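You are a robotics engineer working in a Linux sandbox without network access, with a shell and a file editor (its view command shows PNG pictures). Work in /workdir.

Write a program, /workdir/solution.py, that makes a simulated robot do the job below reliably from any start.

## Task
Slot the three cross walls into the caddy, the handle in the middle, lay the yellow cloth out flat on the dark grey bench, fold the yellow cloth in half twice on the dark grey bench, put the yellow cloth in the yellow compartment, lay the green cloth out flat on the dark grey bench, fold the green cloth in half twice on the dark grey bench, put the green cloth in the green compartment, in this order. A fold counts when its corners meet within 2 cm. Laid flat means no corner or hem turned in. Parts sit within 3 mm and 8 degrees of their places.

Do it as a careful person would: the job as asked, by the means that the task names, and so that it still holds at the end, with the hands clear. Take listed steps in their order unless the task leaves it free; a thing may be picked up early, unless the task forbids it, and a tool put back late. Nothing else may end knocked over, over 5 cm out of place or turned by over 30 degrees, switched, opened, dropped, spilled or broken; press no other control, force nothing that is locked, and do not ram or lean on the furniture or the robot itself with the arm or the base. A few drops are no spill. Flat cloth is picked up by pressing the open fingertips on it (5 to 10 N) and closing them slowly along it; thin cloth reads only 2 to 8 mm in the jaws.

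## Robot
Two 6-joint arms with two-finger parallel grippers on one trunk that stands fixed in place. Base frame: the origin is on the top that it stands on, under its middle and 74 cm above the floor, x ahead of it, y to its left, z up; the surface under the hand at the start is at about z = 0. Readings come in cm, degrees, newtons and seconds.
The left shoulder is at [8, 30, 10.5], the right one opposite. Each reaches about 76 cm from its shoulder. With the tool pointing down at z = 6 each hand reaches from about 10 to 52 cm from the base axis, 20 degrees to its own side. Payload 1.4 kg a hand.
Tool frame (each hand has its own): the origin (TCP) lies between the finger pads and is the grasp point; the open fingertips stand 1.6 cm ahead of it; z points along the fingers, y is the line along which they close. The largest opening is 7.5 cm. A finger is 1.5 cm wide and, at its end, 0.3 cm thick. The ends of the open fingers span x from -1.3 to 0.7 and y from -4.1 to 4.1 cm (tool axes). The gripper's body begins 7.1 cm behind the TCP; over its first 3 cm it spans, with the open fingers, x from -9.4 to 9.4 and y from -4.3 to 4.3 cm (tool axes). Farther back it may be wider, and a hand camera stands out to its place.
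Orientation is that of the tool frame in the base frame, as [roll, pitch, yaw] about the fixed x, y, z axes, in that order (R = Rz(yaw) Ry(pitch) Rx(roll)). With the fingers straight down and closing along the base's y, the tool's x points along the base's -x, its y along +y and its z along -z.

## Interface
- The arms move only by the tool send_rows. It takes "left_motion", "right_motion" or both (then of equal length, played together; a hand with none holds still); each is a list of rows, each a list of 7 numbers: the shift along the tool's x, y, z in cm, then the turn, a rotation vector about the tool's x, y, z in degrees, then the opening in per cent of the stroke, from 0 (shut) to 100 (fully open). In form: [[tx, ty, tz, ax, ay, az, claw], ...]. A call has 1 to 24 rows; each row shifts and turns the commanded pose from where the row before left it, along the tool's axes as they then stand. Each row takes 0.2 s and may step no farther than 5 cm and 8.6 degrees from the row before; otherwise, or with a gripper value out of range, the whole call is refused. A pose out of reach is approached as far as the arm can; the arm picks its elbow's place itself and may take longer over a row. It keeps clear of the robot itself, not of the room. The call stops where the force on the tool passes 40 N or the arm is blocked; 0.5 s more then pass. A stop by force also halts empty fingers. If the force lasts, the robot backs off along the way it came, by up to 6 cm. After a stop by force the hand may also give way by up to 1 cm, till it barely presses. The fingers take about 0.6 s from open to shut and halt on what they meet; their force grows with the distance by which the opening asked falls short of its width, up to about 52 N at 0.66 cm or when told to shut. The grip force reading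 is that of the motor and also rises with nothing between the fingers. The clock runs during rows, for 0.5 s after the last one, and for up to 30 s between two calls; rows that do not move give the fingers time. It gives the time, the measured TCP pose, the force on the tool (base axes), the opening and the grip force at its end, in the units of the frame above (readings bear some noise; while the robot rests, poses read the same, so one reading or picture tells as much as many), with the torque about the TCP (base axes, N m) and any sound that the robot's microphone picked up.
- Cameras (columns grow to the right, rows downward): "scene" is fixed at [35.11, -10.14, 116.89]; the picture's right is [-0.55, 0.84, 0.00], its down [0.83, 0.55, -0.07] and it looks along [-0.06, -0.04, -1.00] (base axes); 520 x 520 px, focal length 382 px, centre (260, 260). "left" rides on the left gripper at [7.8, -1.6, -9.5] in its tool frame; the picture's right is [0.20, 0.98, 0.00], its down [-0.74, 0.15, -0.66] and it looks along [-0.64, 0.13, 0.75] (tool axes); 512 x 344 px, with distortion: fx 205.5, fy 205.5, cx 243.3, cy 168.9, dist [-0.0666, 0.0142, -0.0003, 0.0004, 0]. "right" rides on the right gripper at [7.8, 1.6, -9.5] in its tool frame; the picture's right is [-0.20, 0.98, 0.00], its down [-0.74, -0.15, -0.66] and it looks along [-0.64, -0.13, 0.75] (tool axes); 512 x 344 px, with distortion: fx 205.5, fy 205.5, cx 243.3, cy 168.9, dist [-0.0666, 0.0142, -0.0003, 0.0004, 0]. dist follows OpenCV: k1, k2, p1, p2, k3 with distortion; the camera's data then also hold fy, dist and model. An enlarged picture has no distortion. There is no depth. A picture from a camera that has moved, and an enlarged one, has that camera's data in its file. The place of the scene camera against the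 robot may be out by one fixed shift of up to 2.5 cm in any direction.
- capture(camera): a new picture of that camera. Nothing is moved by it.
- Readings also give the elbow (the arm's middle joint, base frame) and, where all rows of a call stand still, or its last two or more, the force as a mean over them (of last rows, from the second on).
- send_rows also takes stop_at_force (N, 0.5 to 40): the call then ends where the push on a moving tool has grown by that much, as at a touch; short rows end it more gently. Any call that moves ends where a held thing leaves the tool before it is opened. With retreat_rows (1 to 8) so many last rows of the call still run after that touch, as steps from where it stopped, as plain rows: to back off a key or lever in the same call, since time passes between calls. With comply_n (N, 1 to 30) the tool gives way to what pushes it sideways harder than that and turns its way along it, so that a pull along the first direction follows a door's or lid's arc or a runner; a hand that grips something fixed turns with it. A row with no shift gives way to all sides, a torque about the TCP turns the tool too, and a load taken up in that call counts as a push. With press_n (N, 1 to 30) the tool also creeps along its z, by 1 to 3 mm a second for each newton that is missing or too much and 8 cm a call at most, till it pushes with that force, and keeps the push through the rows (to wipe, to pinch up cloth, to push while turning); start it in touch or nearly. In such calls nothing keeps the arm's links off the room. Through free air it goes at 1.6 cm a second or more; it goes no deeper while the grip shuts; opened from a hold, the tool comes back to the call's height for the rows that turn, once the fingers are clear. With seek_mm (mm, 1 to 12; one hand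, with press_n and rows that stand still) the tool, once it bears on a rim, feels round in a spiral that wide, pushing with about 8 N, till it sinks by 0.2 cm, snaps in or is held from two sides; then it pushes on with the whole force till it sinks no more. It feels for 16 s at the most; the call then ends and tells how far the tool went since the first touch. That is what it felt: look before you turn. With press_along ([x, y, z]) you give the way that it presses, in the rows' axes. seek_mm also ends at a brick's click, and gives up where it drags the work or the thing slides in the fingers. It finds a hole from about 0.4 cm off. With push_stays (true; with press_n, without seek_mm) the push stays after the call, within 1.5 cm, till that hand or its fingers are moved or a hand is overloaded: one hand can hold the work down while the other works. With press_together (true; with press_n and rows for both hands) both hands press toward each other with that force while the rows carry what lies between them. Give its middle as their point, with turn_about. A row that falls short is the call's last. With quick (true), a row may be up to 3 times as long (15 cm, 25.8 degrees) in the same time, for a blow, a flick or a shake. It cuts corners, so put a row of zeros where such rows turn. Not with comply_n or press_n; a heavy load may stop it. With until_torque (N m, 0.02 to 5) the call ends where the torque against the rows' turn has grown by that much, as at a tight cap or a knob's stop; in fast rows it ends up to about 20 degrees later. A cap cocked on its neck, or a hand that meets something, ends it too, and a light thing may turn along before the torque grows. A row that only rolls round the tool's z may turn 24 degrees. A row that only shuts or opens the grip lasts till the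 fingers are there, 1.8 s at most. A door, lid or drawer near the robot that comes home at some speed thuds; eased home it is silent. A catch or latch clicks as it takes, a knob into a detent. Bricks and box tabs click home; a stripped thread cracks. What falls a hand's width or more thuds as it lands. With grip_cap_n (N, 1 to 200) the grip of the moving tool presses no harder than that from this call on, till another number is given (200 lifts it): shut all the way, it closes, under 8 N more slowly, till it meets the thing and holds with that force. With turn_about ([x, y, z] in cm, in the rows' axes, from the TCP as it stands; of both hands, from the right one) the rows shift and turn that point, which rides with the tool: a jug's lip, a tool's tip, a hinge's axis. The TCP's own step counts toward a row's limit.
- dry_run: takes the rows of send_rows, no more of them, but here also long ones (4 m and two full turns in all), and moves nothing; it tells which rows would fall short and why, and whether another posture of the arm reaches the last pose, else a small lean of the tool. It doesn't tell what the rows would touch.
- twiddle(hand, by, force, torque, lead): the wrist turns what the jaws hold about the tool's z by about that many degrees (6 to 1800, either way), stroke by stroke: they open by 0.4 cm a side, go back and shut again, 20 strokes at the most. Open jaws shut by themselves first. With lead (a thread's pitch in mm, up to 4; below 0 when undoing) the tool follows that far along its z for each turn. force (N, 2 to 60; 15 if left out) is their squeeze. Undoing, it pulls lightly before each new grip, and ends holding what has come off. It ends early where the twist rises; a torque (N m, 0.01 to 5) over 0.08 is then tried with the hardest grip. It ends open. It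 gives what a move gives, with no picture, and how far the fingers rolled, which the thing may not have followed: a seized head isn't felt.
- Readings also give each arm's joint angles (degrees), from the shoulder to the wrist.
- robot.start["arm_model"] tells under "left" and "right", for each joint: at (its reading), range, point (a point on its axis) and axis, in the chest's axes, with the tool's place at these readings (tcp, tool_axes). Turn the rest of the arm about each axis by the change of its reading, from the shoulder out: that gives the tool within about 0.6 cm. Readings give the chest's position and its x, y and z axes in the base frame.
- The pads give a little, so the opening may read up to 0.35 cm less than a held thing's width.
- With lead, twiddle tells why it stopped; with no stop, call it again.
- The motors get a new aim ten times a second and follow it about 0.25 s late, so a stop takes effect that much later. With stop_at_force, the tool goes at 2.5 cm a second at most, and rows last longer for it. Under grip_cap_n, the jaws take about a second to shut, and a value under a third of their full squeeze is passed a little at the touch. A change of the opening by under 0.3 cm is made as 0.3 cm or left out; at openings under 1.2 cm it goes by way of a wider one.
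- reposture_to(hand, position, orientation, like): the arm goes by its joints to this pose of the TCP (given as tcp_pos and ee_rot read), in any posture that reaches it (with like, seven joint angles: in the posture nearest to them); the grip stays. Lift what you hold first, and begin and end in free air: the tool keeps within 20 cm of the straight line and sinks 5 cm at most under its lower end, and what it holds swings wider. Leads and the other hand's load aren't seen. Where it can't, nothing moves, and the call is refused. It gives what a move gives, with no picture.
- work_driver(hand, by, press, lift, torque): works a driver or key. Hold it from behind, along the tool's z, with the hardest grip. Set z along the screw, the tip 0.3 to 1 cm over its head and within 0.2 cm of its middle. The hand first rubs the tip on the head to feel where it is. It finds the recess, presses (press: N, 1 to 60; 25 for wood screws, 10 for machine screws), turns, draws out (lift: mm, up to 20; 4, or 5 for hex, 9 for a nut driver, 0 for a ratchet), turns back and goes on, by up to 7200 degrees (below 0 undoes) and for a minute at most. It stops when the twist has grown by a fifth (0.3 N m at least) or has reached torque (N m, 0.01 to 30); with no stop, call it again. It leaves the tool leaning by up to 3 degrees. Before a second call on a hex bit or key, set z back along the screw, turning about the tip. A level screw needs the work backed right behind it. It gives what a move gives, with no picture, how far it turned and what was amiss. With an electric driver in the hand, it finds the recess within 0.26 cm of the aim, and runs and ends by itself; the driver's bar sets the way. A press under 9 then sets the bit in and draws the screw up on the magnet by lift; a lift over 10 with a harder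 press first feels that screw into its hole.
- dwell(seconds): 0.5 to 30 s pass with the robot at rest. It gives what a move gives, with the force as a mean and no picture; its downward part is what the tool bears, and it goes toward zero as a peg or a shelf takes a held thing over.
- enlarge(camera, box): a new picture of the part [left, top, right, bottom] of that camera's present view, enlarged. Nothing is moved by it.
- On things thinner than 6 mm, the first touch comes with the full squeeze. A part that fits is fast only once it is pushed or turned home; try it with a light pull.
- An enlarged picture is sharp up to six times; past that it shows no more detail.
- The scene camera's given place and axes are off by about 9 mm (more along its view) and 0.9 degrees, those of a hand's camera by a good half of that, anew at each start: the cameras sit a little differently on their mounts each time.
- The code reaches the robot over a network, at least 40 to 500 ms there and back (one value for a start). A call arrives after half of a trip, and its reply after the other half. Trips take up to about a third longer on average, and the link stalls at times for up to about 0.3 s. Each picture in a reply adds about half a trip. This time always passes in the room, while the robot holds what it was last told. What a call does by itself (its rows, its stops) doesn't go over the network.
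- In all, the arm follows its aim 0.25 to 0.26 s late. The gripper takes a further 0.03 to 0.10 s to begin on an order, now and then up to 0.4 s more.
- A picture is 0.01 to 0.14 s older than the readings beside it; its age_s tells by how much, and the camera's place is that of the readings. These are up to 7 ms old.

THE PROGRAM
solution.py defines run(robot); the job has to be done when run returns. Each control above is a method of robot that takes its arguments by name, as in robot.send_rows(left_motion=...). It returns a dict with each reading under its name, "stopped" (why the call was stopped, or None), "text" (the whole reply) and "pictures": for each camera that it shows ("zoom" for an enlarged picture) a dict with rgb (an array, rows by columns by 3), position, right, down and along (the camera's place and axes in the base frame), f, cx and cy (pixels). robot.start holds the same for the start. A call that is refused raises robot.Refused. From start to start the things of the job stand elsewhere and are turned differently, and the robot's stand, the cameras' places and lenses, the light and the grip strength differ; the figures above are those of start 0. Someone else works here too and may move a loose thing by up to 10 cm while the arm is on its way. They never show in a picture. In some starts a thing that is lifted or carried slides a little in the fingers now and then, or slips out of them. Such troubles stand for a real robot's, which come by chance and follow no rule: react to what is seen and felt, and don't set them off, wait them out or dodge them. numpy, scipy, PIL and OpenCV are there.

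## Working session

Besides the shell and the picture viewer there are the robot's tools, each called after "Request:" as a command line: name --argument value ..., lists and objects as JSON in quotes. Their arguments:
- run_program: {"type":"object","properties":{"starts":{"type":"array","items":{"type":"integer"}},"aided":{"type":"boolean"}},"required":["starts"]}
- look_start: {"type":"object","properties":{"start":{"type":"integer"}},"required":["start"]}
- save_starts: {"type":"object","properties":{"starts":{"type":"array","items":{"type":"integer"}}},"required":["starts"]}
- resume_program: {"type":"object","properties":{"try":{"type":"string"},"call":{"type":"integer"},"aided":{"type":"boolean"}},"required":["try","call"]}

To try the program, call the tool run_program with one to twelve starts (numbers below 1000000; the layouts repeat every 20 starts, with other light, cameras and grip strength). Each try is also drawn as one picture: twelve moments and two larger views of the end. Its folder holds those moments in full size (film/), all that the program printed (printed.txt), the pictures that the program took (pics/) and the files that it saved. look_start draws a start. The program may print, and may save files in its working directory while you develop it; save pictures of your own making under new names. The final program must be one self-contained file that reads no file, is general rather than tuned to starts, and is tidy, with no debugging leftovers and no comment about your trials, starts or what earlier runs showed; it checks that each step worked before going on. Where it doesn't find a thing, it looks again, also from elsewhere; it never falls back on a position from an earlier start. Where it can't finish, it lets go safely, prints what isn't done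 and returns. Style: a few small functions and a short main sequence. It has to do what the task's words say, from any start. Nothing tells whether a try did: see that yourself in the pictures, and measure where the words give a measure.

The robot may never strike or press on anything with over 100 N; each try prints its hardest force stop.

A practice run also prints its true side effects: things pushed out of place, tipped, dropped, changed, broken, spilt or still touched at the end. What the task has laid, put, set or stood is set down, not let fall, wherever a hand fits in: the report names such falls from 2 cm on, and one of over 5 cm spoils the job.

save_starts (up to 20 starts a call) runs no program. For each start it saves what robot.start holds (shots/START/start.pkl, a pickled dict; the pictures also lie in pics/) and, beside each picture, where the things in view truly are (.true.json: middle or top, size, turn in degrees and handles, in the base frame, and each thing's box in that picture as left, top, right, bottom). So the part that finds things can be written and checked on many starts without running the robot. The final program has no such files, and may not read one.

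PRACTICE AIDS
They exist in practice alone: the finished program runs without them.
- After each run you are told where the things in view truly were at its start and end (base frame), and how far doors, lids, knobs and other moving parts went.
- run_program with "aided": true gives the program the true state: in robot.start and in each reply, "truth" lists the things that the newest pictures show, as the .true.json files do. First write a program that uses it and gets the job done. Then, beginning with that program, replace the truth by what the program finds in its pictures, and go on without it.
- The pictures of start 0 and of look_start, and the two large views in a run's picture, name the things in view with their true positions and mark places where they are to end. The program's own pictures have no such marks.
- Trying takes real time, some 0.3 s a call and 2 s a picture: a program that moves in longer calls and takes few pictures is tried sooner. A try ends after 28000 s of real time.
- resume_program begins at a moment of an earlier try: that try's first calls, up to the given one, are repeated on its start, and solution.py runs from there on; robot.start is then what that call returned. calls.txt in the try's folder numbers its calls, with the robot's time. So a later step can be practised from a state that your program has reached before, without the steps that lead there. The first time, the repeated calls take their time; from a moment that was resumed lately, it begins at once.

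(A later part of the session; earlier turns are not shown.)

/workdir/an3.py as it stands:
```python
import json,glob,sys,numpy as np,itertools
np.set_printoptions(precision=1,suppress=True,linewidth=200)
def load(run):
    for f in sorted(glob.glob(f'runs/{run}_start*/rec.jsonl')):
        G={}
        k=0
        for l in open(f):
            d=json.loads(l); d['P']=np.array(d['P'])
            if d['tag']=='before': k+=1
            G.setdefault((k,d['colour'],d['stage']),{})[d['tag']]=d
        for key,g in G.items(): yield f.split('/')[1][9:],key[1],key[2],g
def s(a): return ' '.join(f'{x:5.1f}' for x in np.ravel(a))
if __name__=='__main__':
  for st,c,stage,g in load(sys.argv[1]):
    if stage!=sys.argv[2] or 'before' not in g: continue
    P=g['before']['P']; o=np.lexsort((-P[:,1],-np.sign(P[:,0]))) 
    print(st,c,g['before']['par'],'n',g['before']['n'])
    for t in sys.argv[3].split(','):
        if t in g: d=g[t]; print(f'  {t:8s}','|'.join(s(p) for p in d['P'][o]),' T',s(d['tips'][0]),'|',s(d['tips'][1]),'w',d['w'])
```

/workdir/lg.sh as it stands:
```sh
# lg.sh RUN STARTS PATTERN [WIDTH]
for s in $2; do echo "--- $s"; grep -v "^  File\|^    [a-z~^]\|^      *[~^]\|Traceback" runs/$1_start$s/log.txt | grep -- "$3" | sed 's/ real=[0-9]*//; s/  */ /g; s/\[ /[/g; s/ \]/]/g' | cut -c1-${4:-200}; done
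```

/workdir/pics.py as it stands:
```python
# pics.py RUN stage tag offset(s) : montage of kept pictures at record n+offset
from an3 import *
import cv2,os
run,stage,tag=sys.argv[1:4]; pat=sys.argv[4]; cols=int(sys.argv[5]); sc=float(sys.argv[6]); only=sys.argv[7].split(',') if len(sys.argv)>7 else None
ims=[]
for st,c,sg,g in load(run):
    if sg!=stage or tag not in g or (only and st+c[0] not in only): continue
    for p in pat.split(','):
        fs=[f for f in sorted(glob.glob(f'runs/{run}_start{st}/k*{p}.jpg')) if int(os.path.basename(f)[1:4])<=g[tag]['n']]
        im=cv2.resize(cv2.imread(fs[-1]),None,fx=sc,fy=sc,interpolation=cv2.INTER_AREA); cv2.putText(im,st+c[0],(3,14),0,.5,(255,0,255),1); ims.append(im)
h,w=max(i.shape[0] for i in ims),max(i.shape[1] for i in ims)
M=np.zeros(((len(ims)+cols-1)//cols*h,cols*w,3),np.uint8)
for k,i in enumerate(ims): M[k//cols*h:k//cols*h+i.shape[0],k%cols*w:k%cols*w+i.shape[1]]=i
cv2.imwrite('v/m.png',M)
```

```bash
cd /workdir && python3 an3.py 057 twice before,pinched,mid,over,down,opened,done 2>&1 | sed 's/  */ /g' | grep -A7 "^30\|^25\|^26\|^29" | cut -c1-170; ls old; ls runs/057_start30 | tr '\n' ' ' | cut -c1-2500
```

```text
25 yellow {'low': 1.5, 'tilt': 18, 'flat': 1, 'shift': 0, 'depth': 4.2, 'spread': 0.6, 'inset': 7} n 82
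 before 14.0 -5.7 0.2| 13.7 -7.2 0.6|-13.9 -6.9 0.1|-13.0 -7.0 1.5 T 0.6 46.1 13.9 | 13.8 -1.1 5.7 w [3.02, 4.9]
 pinched 13.5 -3.9 0.5| 12.8 -3.9 3.6|-13.4 -6.7 0.1|-12.5 -6.7 1.6 T 0.6 46.1 13.9 | 10.4 -0.1 0.2 w [3.02, 0.22]
 mid 2.5 -5.3 6.5| 2.9 -6.7 8.6|-13.0 -6.9 0.1|-12.2 -6.7 1.6 T 0.6 46.1 13.9 | 1.3 -0.0 7.7 w [3.02, 0.22]
 over -0.4 -4.3 1.9| -2.3 -6.7 4.9|-13.0 -6.9 0.1|-12.3 -6.6 1.7 T 0.6 46.1 13.9 | -3.5 0.0 3.9 w [3.02, 0.22]
 down -5.7 -4.0 4.0| -5.6 -5.7 3.6|-13.3 -7.8 0.1|-12.9 -7.5 1.5 T 0.6 46.1 13.9 | -7.8 0.2 1.5 w [3.02, 0.22]
 opened -8.2 -5.0 3.6|-10.5 -7.3 1.7|-13.3 -7.8 0.1|-13.0 -7.6 1.5 T 0.6 46.1 13.9 | -8.0 0.0 1.7 w [3.02, 3.0]
 done -10.5 -5.4 0.8|-10.9 -7.4 0.7|-13.4 -7.7 0.1|-13.1 -8.0 0.9 T 0.3 46.2 14.0 | -16.8 -34.1 13.9 w [3.02, 3.0]
25 green {'low': 1.0, 'tilt': 0, 'flat': 0, 'shift': 1, 'depth': 4.2, 'spread': 0.6, 'inset': 5.5} n 121
 before 14.2 -5.9 0.1| 13.5 -6.5 1.1|-13.4 -6.3 0.6|-13.8 -7.0 0.1 T 0.8 45.3 13.9 | 14.1 -1.7 5.7 w [3.0, 4.9]
 pinched 13.7 -3.6 0.7| 13.2 -5.2 2.5|-12.5 -6.5 0.6|-12.9 -7.2 0.1 T 0.8 45.3 13.9 | 10.4 -0.3 0.2 w [3.0, 0.5]
 mid 3.7 -5.1 7.9| 3.4 -6.2 9.0|-13.1 -6.5 0.6|-13.6 -7.2 0.1 T 0.8 45.3 13.9 | 1.2 -0.7 7.8 w [3.0, 0.48]
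 over -1.9 -5.3 6.3| -2.4 -6.6 7.3|-13.2 -6.5 0.6|-13.6 -7.2 0.1 T 0.8 45.3 13.9 | -4.9 -1.2 6.0 w [3.0, 0.48]
 down -5.1 -5.4 0.9| -5.8 -6.9 2.2|-12.9 -6.2 0.6|-13.3 -6.9 0.1 T 0.8 45.3 13.9 | -7.8 -1.3 1.1 w [3.0, 0.48]
 opened -11.3 -6.4 2.1|-11.5 -7.2 2.3|-13.1 -6.2 0.2|-13.2 -6.9 0.1 T 0.8 45.3 13.9 | -8.9 -1.2 1.2 w [3.0, 3.05]
 done -11.9 -6.7 0.5|-12.4 -7.5 0.1|-13.3 -6.2 0.2|-13.4 -6.8 0.1 T 0.5 45.4 13.9 | -16.8 -34.7 14.1 w [3.0, 3.05]
26 yellow {'low': 1.5, 'tilt': 0, 'flat': 0, 'shift': 1, 'depth': 4.2, 'spread': 0.6, 'inset': 5.5} n 70
 before 14.3 -6.5 0.2| 14.3 -7.3 0.8|-13.7 -6.5 0.1|-13.2 -6.7 0.1 T -0.3 45.5 13.9 | 13.6 -2.6 5.7 w [2.98, 4.9]
 pinched 11.4 -5.2 3.3| 10.7 -5.7 5.3|-13.3 -6.4 0.1|-12.8 -6.6 0.2 T -0.3 45.5 13.9 | 10.1 -1.6 0.3 w [2.98, 0.77]
 mid 4.4 -2.8 8.1| -2.0 -6.2 11.3|-14.2 -6.2 0.1|-13.8 -6.4 0.2 T -0.3 45.5 13.9 | 0.8 -1.4 7.9 w [2.98, 0.25]
 over -1.5 -2.9 7.0| -4.5 -7.0 10.2|-14.2 -6.2 0.1|-13.8 -6.4 0.2 T -0.3 45.5 13.9 | -5.2 -1.1 6.3 w [2.98, 0.25]
 down -8.3 -4.1 4.6|-11.3 -6.4 5.7|-14.2 -6.2 0.1|-13.6 -6.8 0.7 T -0.3 45.5 13.9 | -10.0 -0.8 1.8 w [2.98, 0.25]
 opened -13.0 -5.9 2.5|-15.1 -6.4 3.3|-14.2 -6.2 0.1|-13.7 -6.9 0.4 T -0.3 45.5 13.9 | -10.9 -0.9 1.8 w [2.98, 2.98]
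 done -13.4 -6.3 0.3|-15.9 -6.8 0.1|-14.3 -6.2 0.1|-13.6 -7.0 0.1 T -0.5 45.6 13.9 | -16.1 -35.0 14.3 w [2.98, 2.98]
26 green {'low': 1.5, 'tilt': 0, 'flat': 1, 'shift': 1, 'depth': 4.2, 'spread': 0.6, 'inset': 7} n 109
 before 14.5 -6.4 0.1| 14.0 -6.5 0.4|-13.2 -4.8 0.2|-13.6 -6.8 0.1 T -0.2 45.5 13.9 | 13.7 -0.6 5.7 w [3.02, 4.9]
 pinched 13.7 -4.2 0.1| 13.3 -5.3 0.3|-12.5 -4.7 0.2|-13.0 -6.7 0.1 T -0.2 45.5 13.9 | 10.1 0.5 0.3 w [3.02, 0.3]
 mid 2.5 -5.7 7.7| 1.9 -6.5 7.7|-12.1 -4.6 0.2|-12.5 -6.6 0.1 T -0.2 45.5 13.9 | 0.9 0.4 8.0 w [3.02, 0.28]
 over -2.2 -5.7 3.8| -2.8 -6.5 3.8|-12.1 -4.7 0.2|-12.5 -6.7 0.1 T -0.2 45.5 13.9 | -3.9 0.2 4.3 w [3.02, 0.28]
 down -6.2 -5.7 1.7| -6.8 -6.6 1.7|-12.2 -5.4 0.2|-12.5 -6.7 0.1 T -0.2 45.5 13.9 | -8.2 0.3 1.8 w [3.02, 0.28]
 opened -8.3 -5.6 3.8| -8.7 -6.8 3.1|-12.2 -5.5 0.2|-12.5 -6.7 0.1 T -0.2 45.5 13.9 | -9.2 0.2 1.8 w [3.02, 2.96]
 done -12.5 -5.8 1.0|-12.8 -6.8 0.4|-12.1 -5.8 0.2|-12.5 -6.7 0.1 T -0.4 45.6 13.9 | -15.9 -35.2 14.3 w [3.02, 2.96]
--
29 yellow {'low': 1.5, 'tilt': 18, 'flat': 1, 'shift': 1, 'depth': 4.8, 'spread': 0.6, 'inset': 7} n 69
 before 13.9 -6.1 0.9| 14.1 -6.3 0.3|-13.0 -6.0 1.2|-13.8 -6.9 0.1 T -4.8 45.1 13.9 | 13.5 -0.7 5.3 w [2.94, 5.44]
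 pinched 13.0 -4.7 2.2| 14.3 -3.6 0.1|-11.2 -6.0 1.1|-12.8 -6.6 0.1 T -4.8 45.1 13.9 | 9.7 0.9 0.3 w [2.94, 0.32]
 mid 2.4 -6.1 8.8| 4.0 -4.6 5.7|-11.0 -6.0 1.1|-12.6 -6.7 0.1 T -4.8 45.1 13.9 | 1.0 0.7 7.4 w [2.94, 0.29]
 over -2.5 -6.3 5.6| -0.1 -5.0 2.7|-11.0 -6.0 1.0|-12.6 -6.7 0.1 T -4.8 45.1 13.9 | -3.4 0.3 3.8 w [2.94, 0.29]
 down -6.6 -5.8 3.8| -4.2 -4.8 0.8|-11.3 -6.4 1.0|-12.7 -7.1 0.1 T -4.8 45.1 13.9 | -7.7 0.6 1.4 w [2.94, 0.29]
 opened -11.3 -6.7 1.2| -4.2 -5.6 2.7|-11.3 -6.5 0.6|-12.7 -7.2 0.1 T -4.8 45.1 13.9 | -8.7 0.4 1.7 w [2.94, 2.98]
 done -11.4 -6.9 0.3| -9.9 -7.2 0.4|-11.3 -6.6 0.2|-12.7 -7.2 0.1 T -5.0 45.2 13.9 | -12.9 -36.5 13.8 w [2.94, 2.98]
29 green {'low': 1.0, 'tilt': 18, 'flat': 0, 'shift': 0, 'depth': 4.2, 'spread': 0.6, 'inset': 5.5} n 108
 before 14.2 -5.0 0.1| 13.9 -7.2 0.7|-13.7 -6.2 0.1|-13.0 -7.3 1.3 T -6.1 44.7 14.0 | 13.8 -2.8 5.4 w [2.98, 4.86]
 pinched 11.4 -4.4 0.2| 11.8 -3.0 1.8|-13.2 -6.4 0.1|-12.4 -7.5 1.3 T -6.1 44.7 14.0 | 10.4 -1.5 0.3 w [2.98, 0.45]
 mid 2.3 -4.5 7.6| 2.4 -3.1 9.0|-13.4 -6.4 0.1|-12.8 -7.4 1.3 T -6.1 44.7 14.0 | 1.4 -1.7 7.6 w [2.98, 0.45]
 over -3.7 -4.7 6.2| -3.9 -3.3 7.5|-13.4 -6.4 0.1|-12.8 -7.4 1.3 T -6.1 44.7 14.0 | -4.6 -1.7 6.0 w [2.98, 0.45]
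 down -6.8 -4.8 1.1| -7.0 -3.5 2.3|-13.3 -6.3 0.1|-12.6 -7.4 1.3 T -6.1 44.7 14.0 | -7.7 -2.0 0.9 w [2.98, 0.45]
 opened -8.9 -5.3 2.3|-11.1 -4.2 1.9|-13.3 -6.3 0.1|-12.6 -7.4 1.3 T -6.1 44.7 14.0 | -7.7 -1.9 1.2 w [2.98, 3.01]
 done -11.7 -5.2 1.0|-12.6 -4.0 0.3|-14.1 -5.8 0.1|-13.5 -7.1 1.0 T -6.2 44.8 14.0 | -11.5 -37.5 13.8 w [2.98, 3.01]
30 yellow {'low': 1.5, 'tilt': 0, 'flat': 1, 'shift': 1, 'depth': 4.2, 'spread': 0.6, 'inset': 5.5} n 73
 before 13.9 -6.4 0.6| 14.3 -6.4 0.3|-13.1 -6.3 1.1|-13.7 -7.1 0.1 T 0.4 45.8 14.0 | 14.1 -1.5 5.8 w [3.05, 4.83]
 pinched 12.3 -1.7 3.0| 13.2 -3.8 2.7|-12.6 -6.2 1.1|-13.2 -7.2 0.1 T 0.4 45.8 14.0 | 10.1 -0.5 0.2 w [3.05, 0.32]
 mid 3.1 -2.8 9.6| 0.1 -5.8 8.9|-13.0 -6.1 1.1|-13.6 -7.0 0.1 T 0.4 45.8 14.0 | 1.1 -1.0 7.7 w [3.05, 0.32]
 over -1.9 -3.6 5.5| -4.3 -6.9 3.6|-13.0 -6.1 1.0|-13.6 -7.0 0.1 T 0.4 45.8 14.0 | -3.8 -1.6 3.8 w [3.05, 0.32]
 down -7.4 -3.2 3.1| -9.0 -6.9 1.2|-13.6 -5.9 1.1|-14.2 -7.0 0.1 T 0.4 45.8 14.0 | -9.1 -1.4 1.6 w [3.05, 0.32]
 opened -13.1 -4.5 1.3|-10.3 -6.7 0.6|-13.6 -6.0 0.9|-14.2 -7.0 0.1 T 0.4 45.8 14.0 | -10.2 -1.5 1.4 w [3.05, 2.97]
 done -13.7 -4.2 0.3|-11.3 -7.3 0.1|-13.7 -6.1 0.2|-14.2 -6.9 0.1 T 0.1 45.9 14.0 | -16.1 -34.5 13.8 w [3.05, 2.97]
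30 green {'low': 1.5, 'tilt': 18, 'flat': 1, 'shift': 1, 'depth': 4.2, 'spread': 0.6, 'inset': 5.5} n 112
 before 14.5 -5.9 0.1| 13.9 -7.3 1.1|-13.2 -7.1 0.6|-13.2 -7.3 0.1 T -1.1 46.1 13.8 | 13.6 -2.6 5.7 w [3.0, 4.94]
 pinched 13.3 -4.0 0.9| 11.7 -2.7 3.2|-12.6 -7.2 0.6|-12.7 -7.4 0.1 T -1.1 46.1 13.8 | 10.2 -1.3 0.2 w [3.0, 0.49]
 mid 4.0 -4.4 8.1| 2.1 -3.2 10.5|-13.1 -7.1 0.6|-13.2 -7.3 0.1 T -1.1 46.1 13.8 | 1.3 -1.4 7.6 w [3.0, 0.46]
 over -0.8 -4.9 4.5| -2.8 -3.7 6.7|-13.1 -7.1 0.6|-13.2 -7.3 0.1 T -1.1 46.1 13.8 | -3.6 -1.6 3.8 w [3.0, 0.46]
 down -6.1 -4.8 2.2| -8.3 -3.6 3.9|-13.4 -7.3 0.5|-13.5 -7.5 0.1 T -1.1 46.1 13.8 | -8.9 -1.6 1.3 w [3.0, 0.46]
 opened -12.0 -6.4 2.0|-13.2 -5.1 0.3|-13.5 -7.3 0.2|-13.5 -7.5 0.1 T -1.1 46.1 13.8 | -9.9 -1.6 1.7 w [3.0, 3.05]
 done -12.4 -6.7 0.7|-13.2 -5.0 0.3|-13.6 -7.2 0.2|-13.5 -7.4 0.1 T -1.3 46.2 13.8 | -15.5 -34.6 13.9 w [3.0, 3.05]
src1
src2
src3
src4
src5
src6
src7
calls.txt cp_green.pkl cp_greenflat.pkl cp_greenin.pkl cp_greenonce.pkl cp_greentwice.pkl cp_rest.pkl cp_wall-1.pkl cp_wall0.pkl cp_wall1.pkl cp_yellow.pkl cp_yellowflat.pkl cp_yellowin.pkl cp_yellowonce.pkl cp_yellowtwice.pkl film film.png k001_17.jpg k002_23.jpg k003_24.jpg k004_28.jpg k005_29.jpg k006_29.jpg k007_33.jpg k008_34.jpg k009_34.jpg k010_38.jpg k011_42.jpg k012_45.jpg k013_45.jpg k014_47.jpg k015_48.jpg k016_48.jpg k017_51.jpg k018_57.jpg k019_58.jpg k020_62.jpg k021_63.jpg k022_63.jpg k023_67.jpg k024_68.jpg k025_68.jpg k026_72.jpg k027_75.jpg k028_75.jpg k029_77.jpg k030_78.jpg k031_78.jpg k032_81.jpg k033_87.jpg k034_88.jpg k035_92.jpg k036_93.jpg k037_93.jpg k038_97.jpg k039_98.jpg k040_98.jpg k041_102.jpg k042_106.jpg k043_110.jpg k044_113.jpg k045_113.jpg k046_115.jpg k047_116.jpg k048_116.jpg k049_119.jpg k050_128.jpg k051_131c.jpg k052_140c.jpg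 k053_143s.jpg k054_144s.jpg k055_158pil.jpg k056_159pir.jpg k057_161s.jpg k058_162s.jpg k059_163mil.jpg k060_164mir.jpg k061_166s.jpg k062_167s.jpg k063_169dol.jpg k064_170dor.jpg k065_172opl.jpg k066_173opr.jpg k067_175swl.jpg k068_176swr.jpg k069_182irl.jpg k070_183irr.jpg k071_186c.jpg k072_204c.jpg k073_208s.jpg k074_219pir.jpg k075_221s.jpg k076_222mir.jpg k077_224s.jpg k078_226dor.jpg k079_228opr.jpg k080_230swr.jpg k081_236irr.jpg k082_239swr.jpg k083_245irr.jpg k084_249c.jpg k085_263c.jpg k086_279pir.jpg k087_282lar.jpg k088_287e.jpg k089_289c.jpg k090_297c.jpg k091_306c.jpg k092_309s.jpg k093_310s.jpg k094_324pil.jpg k095_325pir.jpg k096_327s.jpg k097_328s.jpg k098_329mil.jpg k099_330mir.jpg k100_332s.jpg k101_333s.jpg k102_335dol.jpg k103_336dor.jpg k104_338opl.jpg k105_339opr.jpg k106_341swl.jpg k107_342swr.jpg k108_348irl.jpg k109_349irr.jpg k110_352c.jpg k111_370c.jpg k112_374s.jpg k113_388pir.jpg k114_390s.jpg k115_391mir.jpg k116_393s.jpg k117_395dor.jpg k118_397opr.jpg k119_399swr.jpg k120_405irr.jpg k121_408swr.jpg k122_414irr.jpg k123_418c.jpg k124_435c.jpg k125_447pir.jpg k126_450lar.jpg k127_455e.jpg log.txt pics printed.txt rec.jsonl solution.py 
```

```bash
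cd /workdir && python3 pics.py 057 twice done c 6 .65
```

```text
(no output)
```

View /workdir/v/m.png

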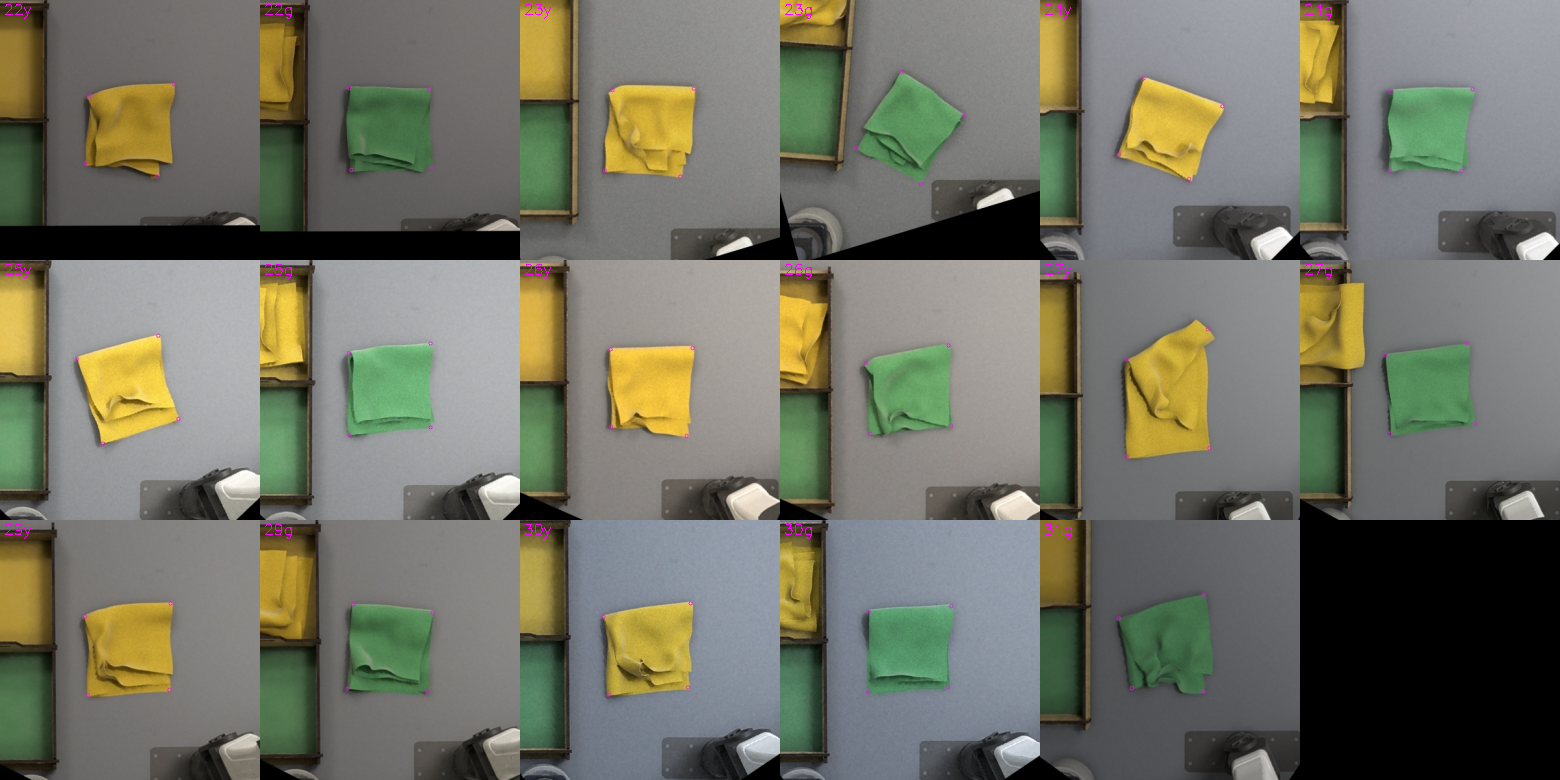

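```bash
cd /workdir && for d in old/src*; do echo "== $d"; grep -n -A8 "^def fold_twice" $d/h_cloth.py | cut -c1-220; done; grep -l "cell.left" e1[0-9].py e2[0-9].py; for f in e12 e13 e14 e15 e16 e17; do echo "## $f"; grep -n "lean\|stance" $f.py | cut -c1-200 | head -5; done
```

```text
== old/src1
== old/src2
== old/src3
179:def fold_twice(cell, colour, patch):
180-    near, far = patch.corners[1:3].mean(0), patch.corners[[0, 3]].mean(0)
181-    way = -np.cross(UP, unit(far - near))
182-    fold(cell, {cell.right: (near + far) / 2}, {cell.right: bearing(far - near)}, way, patch.origin - 7 * way)
183-    return see_cloth(cell, colour, patch.origin)
== old/src4
202:def fold_twice(cell, colour, patch):
203-    a, b = patch.corners[[0, 3]]
204-    across = np.cross(unit(a - b), UP)
205-    start, end = patch.chord((a + b) / 2, across)
206-    ridge = Ridge(cell, start + 1.6 * across, end - 2.6 * across, [(0, 30), (0, -20)])
207-    place = at([cell.right.base[0] + 21, cell.caddy.origin[1] - 25])
208-    note(f' fold twice {start} {end}')  # dev
209-    ridge.pinch()
210-    ridge.lay(place, -90, (22, 15), (ridge.middle + [0, 3, 8], ridge.angle - 25, 8))
== old/src5
216:def fold_twice(cell, colour, patch):
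217-    a, b = patch.corners[[0, 3]]
218-    across = np.cross(unit(a - b), UP)
219-    start, end = patch.chord((a + b) / 2, across)
220-    ridge = Ridge(cell, start + 1.8 * across, end - 2.1 * across, [(0, 30), (0, -20)], 7 if DEV['v'] & 2 else 5.5)
221-    place = at([cell.right.base[0] + 27, cell.caddy.origin[1] - 30]) if DEV['v'] & 1 else at([cell.right.base[0] + 22, cell.caddy.origin[1] - 26])
222-    note(f' fold twice {start} {end}')  # dev
223-    ridge.pinch()
224-    ridge.lay(place, -90, (50, 55) if DEV['v'] & 1 else (30, 25), (ridge.middle + [0, 1.5, 6], ridge.angle - 15, 8), (ridge.middle + [3, 3, 14], ridge.angle - 35, 20))
== old/src6
232:def fold_twice(cell, colour, patch):
233-    half = patch.size[0] / 2 - .2
234-    sheet = upright(cell.locate(patch.view, patch.sheet(colour, (2 * half, SIDE)), [cell.caddy, cell.rest], .5, 1.5))
235-    sheet = sheet.placed(*raised(sheet.pose, .3))
236-    ridge = Ridge(cell, sheet, (1.8 - half, 0), (half - 2.3, 0), [(0, 30), (0, -20)], 6.5 if DEV['v'] & 2 else 5.5)
237-    place = at([cell.right.base[0] + 27, cell.caddy.origin[1] - 30]) if DEV['v'] & 1 else at([cell.right.base[0] + 22, cell.caddy.origin[1] - 26])
238-    ridge.pinch()
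239-    ridge.lay(place, -90, (50, 55) if DEV['v'] & 1 else (30, 25), (ridge.middle + [0, 1.5, 6], ridge.angle - 15, 8), (ridge.middle + [3, 3, 14], ridge.angle - 35, 20))
240-    return see_cloth(cell, colour, patch.origin)
== old/src7
278:def fold_twice(cell, colour, patch):
279-    place = at([cell.right.base[0] + 26, cell.caddy.origin[1] - 22.5])
280-    for _ in range(3):
281-        swivel(cell, patch, place, 90 * (patch.size[1] > patch.size[0]))
282-        patch = see_cloth(cell, colour, place)
283-        if abs(patch.angle) < 8 and dist(patch.origin, place) < 2:
284-            break
285-    inset = DEV['par']['inset']
286-    return fold(cell, colour, patch, {cell.right: (inset, 90, 5, 5)} if inset > 3 else {cell.left: (1., -90, 28, 28), cell.right: (inset, 90, 32, 32)})
e12.py
e14.py
e16.py
e18.py
e23.py
## e12
## e13
## e14
## e15
## e16
## e17grep: old/src1/h_cloth.py: No such file or directory
grep: old/src2/h_cloth.py: No such file or directory
```

```bash
cd /workdir && python3 pics.py 057 twice done pir,mir,dor,opr 4 .75 30y,30g,26g,29g
```

```text
(no output)
```

View /workdir/v/m.png

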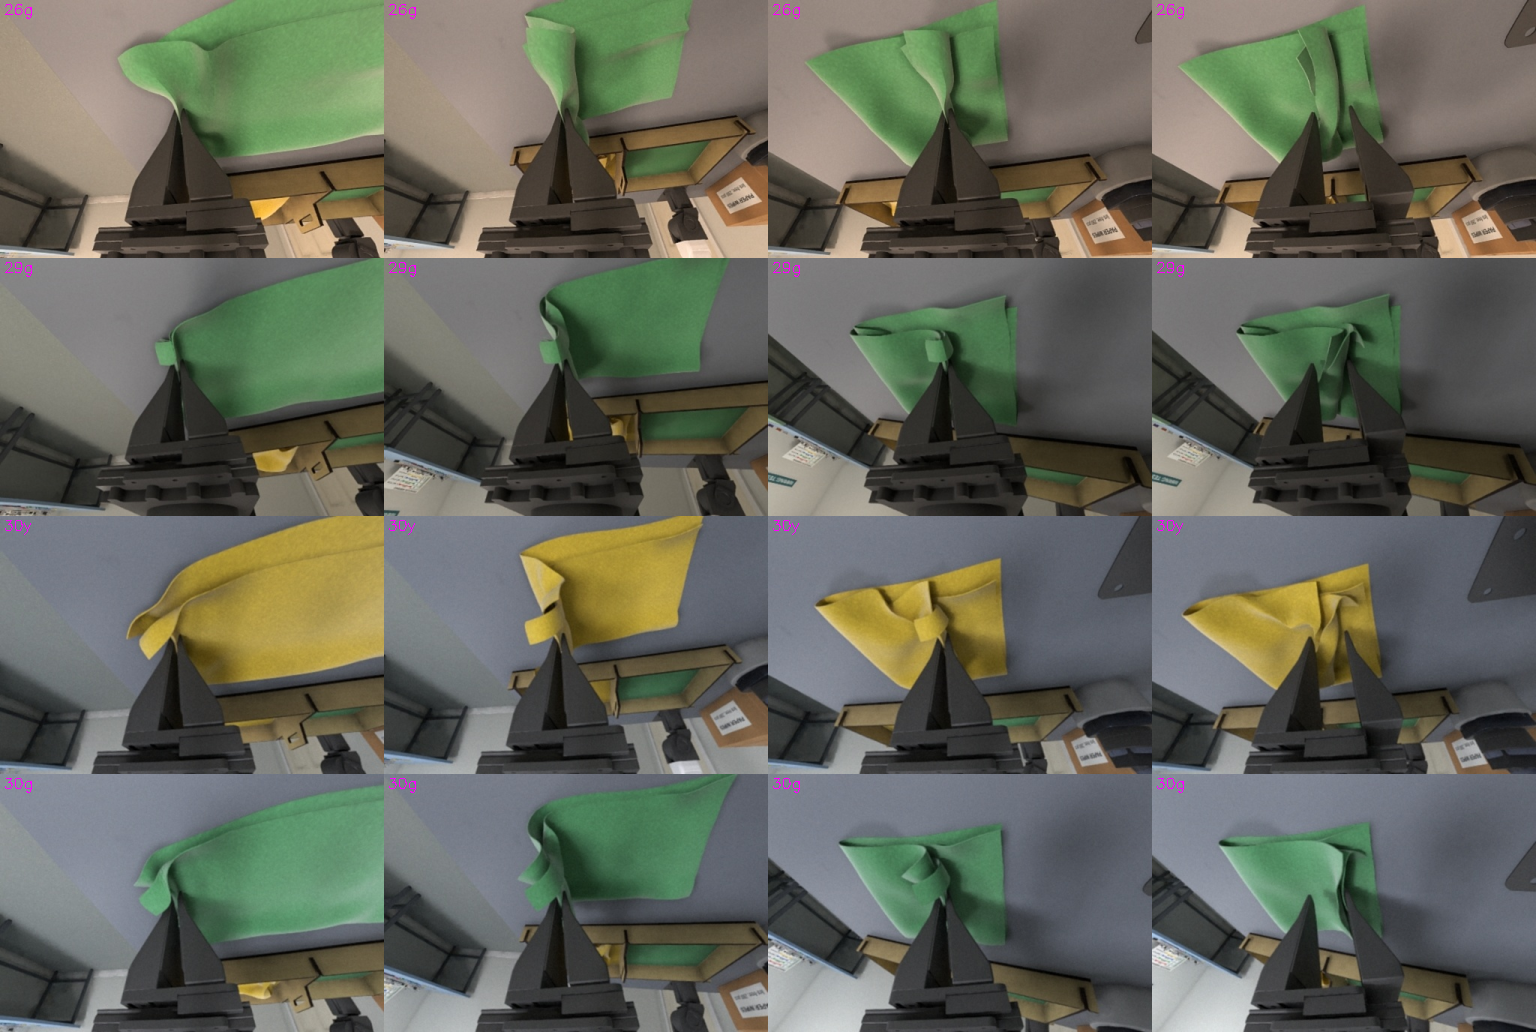

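```bash
cd /workdir && cat e23.py; cat e22.py | head -30; for r in 048 049 050 051 052 053 054 055 056; do echo "$r $(ls -d runs/${r}_* | wc -l) $(cat runs/${r}_*/log.txt | grep -c 'stances.*28, 28')"; done
```

```text
def zoom(arm,tag):
    p=arm.pose[0]; keep_image(look(arm,np.array([p+A(x,y,z) for x in (-6,6) for y in (-3,3) for z in (-1,3)])).rgb,tag+arm.name[0])
def f1(cell,colour,patch):
    arms,way,opening=cell.arms,-patch.axes[:,0],DEPTH+1.1
    inward={a:-a.side*patch.axes[:,1] for a in arms}; near=dict(zip(arms,patch.corners[[1,2]])); far=dict(zip(arms,patch.corners[[0,3]]))
    lean = least_lean(cell.left, [(patch.corners[0] + patch.axes @ [-1.5, -1.3, 2], patch.angle - 90)])+2
    axes={a:tool(patch.angle-90,l) for a,l in zip(arms,(lean,5))}; last={a:tool(patch.angle-90,l) for a,l in zip(arms,(10,5))}
    def hem(arm,corner,o): return sight_hem(cell,look(arm),colour,corner,o,inward[arm],2.5)
    drive({a:a.route(*a.reaching(far[a]-2.5*inward[a]+8*UP,a.attitude(far[a],axes[a])),10,opening) for a in arms})
    drive({a:[a.reaching(far[a]+1.2*inward[a]+5.5*UP,a.attitude(far[a],axes[a]))] for a in arms})
    starts={a:hem(a,far[a],-way) for a in arms}
    F=DEV['F']=(patch.origin,patch.angle); tr('before',F)
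    held=pinch({a:(starts[a]+(DEPTH+.4-opening/2)*way+.15*UP,axes[a]) for a in arms},way,opening)
    def see(tag):
        for a in arms: zoom(a,tag)
        tr(tag,F); note('      tips',*[(a.pose[0]-patch.origin)@patch.axes for a in arms])
    see('pinched')
    ends={a:(near[a]+2.5*inward[a]-5*way+.8*UP,last[a]) for a in arms}
    haul({a:[arc(held[a],ends[a],p) for p in (.14,.28,.4,.5,.6,.74)] for a in arms},step=1.2)
    E={a:hem(a,near[a]-way,way)-4.4*way for a in arms}
    haul({a:[arc(held[a],(E[a]+.8*UP,last[a]),p) for p in (.87,1)] for a in arms},step=1); see('down')
    drive({a:[(E[a]+1*UP,None,3)] for a in arms},grip=.8); see('opened')
    for x,z in ((1.5,1.1),(3,1.),(4.5,.7),(6,.5)):
        drive({a:[(E[a]+x*way+z*UP,)] for a in arms},step=.6); see(f'x{x:.0f}')
    drive({a:[(a.aim[0]+4*UP,)] for a in arms},step=1); see('lifted')
    p=see_cloth(cell,colour,patch.origin); tr('done',F); return p
def run(robot):
    cell,ex,run_,name=resume(robot,['051']); colour=DEV['colour']; DEV['stage']='once'
    try: f1(cell,colour,ex['p'])
    except Exception: note(traceback.format_exc())
def zfold(cell,colour,patch,style):
    arms,way,opening=cell.arms,patch.axes[:,0],DEPTH+.7
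    inward={a:-a.side*patch.axes[:,1] for a in arms}; near=dict(zip(arms,patch.corners[[1,2]]))
    axes={a:tool(patch.angle-90,l) for a,l in zip(arms,(12,5))}
    def hem(arm,corner): return sight_hem(cell,look(arm),colour,corner,-way,inward[arm],2.5)
    drive({a:a.route(*a.reaching(near[a]+4*way-2.5*inward[a]+8*UP,a.attitude(near[a]+4*way,axes[a])),10,opening) for a in arms})
    drive({a:[(near[a]+3*way+1.2*inward[a]+5.5*UP,axes[a])] for a in arms})
    starts={a:hem(a,near[a]) for a in arms}
    F=DEV['F']=(patch.origin,patch.angle); tr('before',F)
    held=pinch({a:(starts[a]+(DEPTH-opening/2)*way+.1*UP,axes[a]) for a in arms},way,opening)
    tr('pinched',F,arms)
    x0=21-starts[cell.right][0]-DEPTH
    def to(*stops,**how): haul({a:[(held[a][0]+(x0+x)*way+z*UP,axes[a]) for x,z in stops] for a in arms},**how)
    to((-x0,3),(2,12),(0,26.5),step=1.5); tr('hung',F,arms); keep_image(cell.overhead().rgb,'h')
    to((3,23.8),(10,16),(15.5,10.5),step=1.2); tr('half',F,arms)
    to((12,8.5),(8.5,6),step=1.2)
    hems={a:hem(a,held[a][0]*[1,1,0]+(x0+1)*way-2.5*inward[a]) for a in arms}; tr('over',F)
    haul({a:[(hems[a]+5.5*way+3.2*UP,),(hems[a]+4.1*way+.9*UP,)] for a in arms},step=1); tr('down',F,arms)
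    drive({a:[(hems[a]+(4.1-opening/2+.1)*way+.9*UP,None,opening)] for a in arms},grip=.8); tr('opened',F,arms)
    drive({a:[(a.aim[0]+6*UP,)] for a in arms},step=1.5); tr('lifted',F,arms)
    p=see_cloth(cell,colour,patch.origin); tr('done',F); return p
def unpinch(cell,colour,patch):
    arm,way,opening=cell.right,-patch.axes[:,0],DEPTH+.7
    inward=patch.axes[:,1]; far=patch.corners[3]; axes=tool(patch.angle-90,5); F=DEV['F']=(patch.origin,patch.angle)
    for z,grip,tilt in ((.1,.7,0),(3,.7,0),(1,2.5,0),(1,.7,20),(1,.7,-20)):
        note('VAR',z,grip,tilt)
        arm.move(*arm.route(far+1.2*inward+5.5*UP,axes,6,opening))
        s=sight_hem(cell,look(arm),colour,far,-way,inward,2.5); tr('before',F); far=s-2.5*inward
        tip,_=pinch({arm:(s+(DEPTH-opening/2)*way,axes)},way,opening)[arm]
        R=turn(tilt*np.cross(UP,way))@axes
048 8 0
049 8 0
050 1 0
051 10 5
052 1 0
053 1 0
054 1 0
055 1 0
056 1 0
```

```bash
cd /workdir && bash lg.sh 051 "$(ls -d runs/051_* | sed 's/.*start//' | tr '\n' ' ')" "stances\|pinched  \|done  \|STOP\|TROUBLE\|before  " 150 | grep -A5 "28, 28" | head -50; ls runs/051_* | grep -c pi
```

```text
 stances [(1.0, -90, 28, 28), (2.4, 90, 32, 32)]
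 pinched w [0.23 0.23] d [6. 6.3 23.9 24.1 26.8 27.8] P [14.3 -0.4 2.3] [-12.5 -0. 0.8] [-12.8 -6. 0.1] [11.1 -5.3 0.1]
 done w [1.61 1.46] d [1.9 2.6 5.5 6.6 6.6 7.3] P [-15.9 0.6 0.1] [-14. 0.5 0.2] [-12.6 -5.9 0.1] [-11.9 -4.2 1.9]
 before w [1.61 5.45] d [1.9 2.5 5.4 6.5 6.5 7.3] P [-7.3 0. 0.1] [-5.5 -0.5 0.2] [-5.2 -7. 0.1] [-4.2 -5.5 1.8]
 pinched w [1.61 1.06] d [1.9 2.8 5.4 6.6 6.7 7.4] P [-8. 1.6 0.1] [-6.2 0.9 0.2] [-7.1 -5.7 0.1] [-5.4 -4.2 1.8]
 done w [1.61 2.98] d [1.8 3.5 5.7 6.8 7.3 8.2] P [-8.3 0.9 0.7] [-7. -0.3 0.7] [-6.7 -7.1 0.6] [-4.5 -5.1 2.5]
--
 stances [(1.0, -90, 28, 28), (2.4, 90, 32, 32)]
 pinched w [0.28 0.32] d [1.1 2.2 23.6 23.9 24.3 24.6] P [12.1 -6.7 0.3] [-11.8 -6.2 0.9] [-12.5 -6.2 0.1] [11.7 -4.6 0.]
 done w [1.45 1.52] d [0.4 2.4 2.6 2.9 3.1 5.] P [-15.9 -8.6 0.3] [-14.3 -6. 0.1] [-14.7 -6. 0.1] [-13.2 -4.6 1.7]
 before w [1.45 5.49] d [0.4 2.3 2.5 3.1 3.1 4.6] P [-7.4 -8.2 0.5] [-5.6 -5.8 0.1] [-5.9 -5.6 0.1] [-4. -5.4 1.7]
 pinched w [1.45 0.97] d [0.4 2. 2.3 2.9 3.1 4.4] P [-7.8 -7.3 0.3] [-5.7 -5.1 0.1] [-6.1 -5. 0.1] [-4.5 -4.8 1.7]
 done w [1.45 2.97] d [0.9 1.8 2.4 2.7 3.3 4.5] P [-7.9 -7.8 1.4] [-6.1 -6.3 0.7] [-6.9 -6.6 0.6] [-5. -4.4 2.2]
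--
 stances [(1.0, -90, 28, 28), (2.4, 90, 32, 32)]
 STOP 333 stopped in row 10 (right hand): the held thing left the tool; the commanded pose is now the measured one
 pinched w [0.17 0.17] d [1.9 2.7 24.6 25.2 25.6 26.1] P [12.3 -6.5 0.7] [-12.2 -7.3 1.8] [-12.8 -6.8 0.1] [13.1 -3.9 1.]
 done w [1.5 1.5] d [2. 11.9 18.5 18.9 23.5 23.9] P [-0.9 -25.6 0.1] [-14.9 -6.8 1.3] [-14. -5.5 0.1] [2.5 -14.1 0.1]
 before w [1.5 5.47] d [1.9 13.4 20.1 20.4 26.1 26.7] P [-7.6 -12.5 1.5] [-7.2 13.6 1.3] [-5.7 14. 0.1] [2.8 -4.2 0.1]
 pinched w [1.5 0.2] d [2. 13.2 18.9 19.1 26.2 26.9] P [-7.3 -12.6 1.1] [-5.1 13.5 0.8] [-3.3 14. 0.1] [2.7 -3.9 0.]
--
 stances [(1.0, -90, 28, 28), (2.4, 90, 32, 32)]
 pinched w [0. 0.19] d [2.8 5.3 22.4 23.5 24.7 25.6] P [10.9 -3.4 2.7] [-11.2 -0.6 0.3] [-12.3 -5.8 0.1] [13.2 -3.9 1.2]
 STOP 218 stopped in row 3 (left hand): the held thing left the tool; the commanded pose is now the measured one
--- 8
 before w [4.52 4.51] d [28.1 28.2 28.2 28.4 39.5 40.3] P [14.8 -14.7 0.1] [14.5 13.5 0.1] [-13.9 13.7 0.1] [-13.4 -14.4 0.3]
 stances [(2.5, -90, 27, 10), (2.5, -90, 5, 5)]
--
 stances [(1.0, -90, 28, 28), (2.4, 90, 32, 32)]
 pinched w [0.36 0.2] d [1. 4.5 23.1 23.5 26.9 27.3] P [11.5 -6. 0.4] [-11.6 -6.6 1.] [-12. -6.6 0.1] [15.1 -3.3 0.1]
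 done w [1.48 1.52] d [0.4 2.8 2.9 13.3 13.3 13.4] P [-12.3 -6. 2.6] [-10.8 -6.8 0.3] [-11.1 -6.6 0.1] [-5.2 5.3 0.9]
 before w [1.48 5.48] d [0.4 2.8 3.1 12.2 12.3 12.9] P [-5.9 -6.3 2.1] [-3.8 -7.3 0.1] [-4.1 -7. 0.1] [2.8 3.1 0.4]
 pinched w [1.48 0.4] d [0.4 2.5 2.8 11.8 11.9 12.5] P [-7.2 -4.7 1.7] [-5.3 -5.8 0.1] [-5.5 -5.5 0.1] [2.8 2.8 1.9]
 done w [1.48 2.96] d [0.9 2.3 2.5 12.4 12.7 14.] P [-8.1 -5.3 1.9] [-6.3 -4.8 0.6] [-6. -5.6 0.6] [2.9 3.4 1.7]
76
```

```bash
cd /workdir && python3 pics.py 057 once done pil,pir,dol,dor,opl,opr,irl,irr 4 .72 27y,30y && cp v/m.png v/m1.png && python3 pics.py 057 once done c 5 .75 22y,24g,27y,29y,30y
```

```text
(no output)
```

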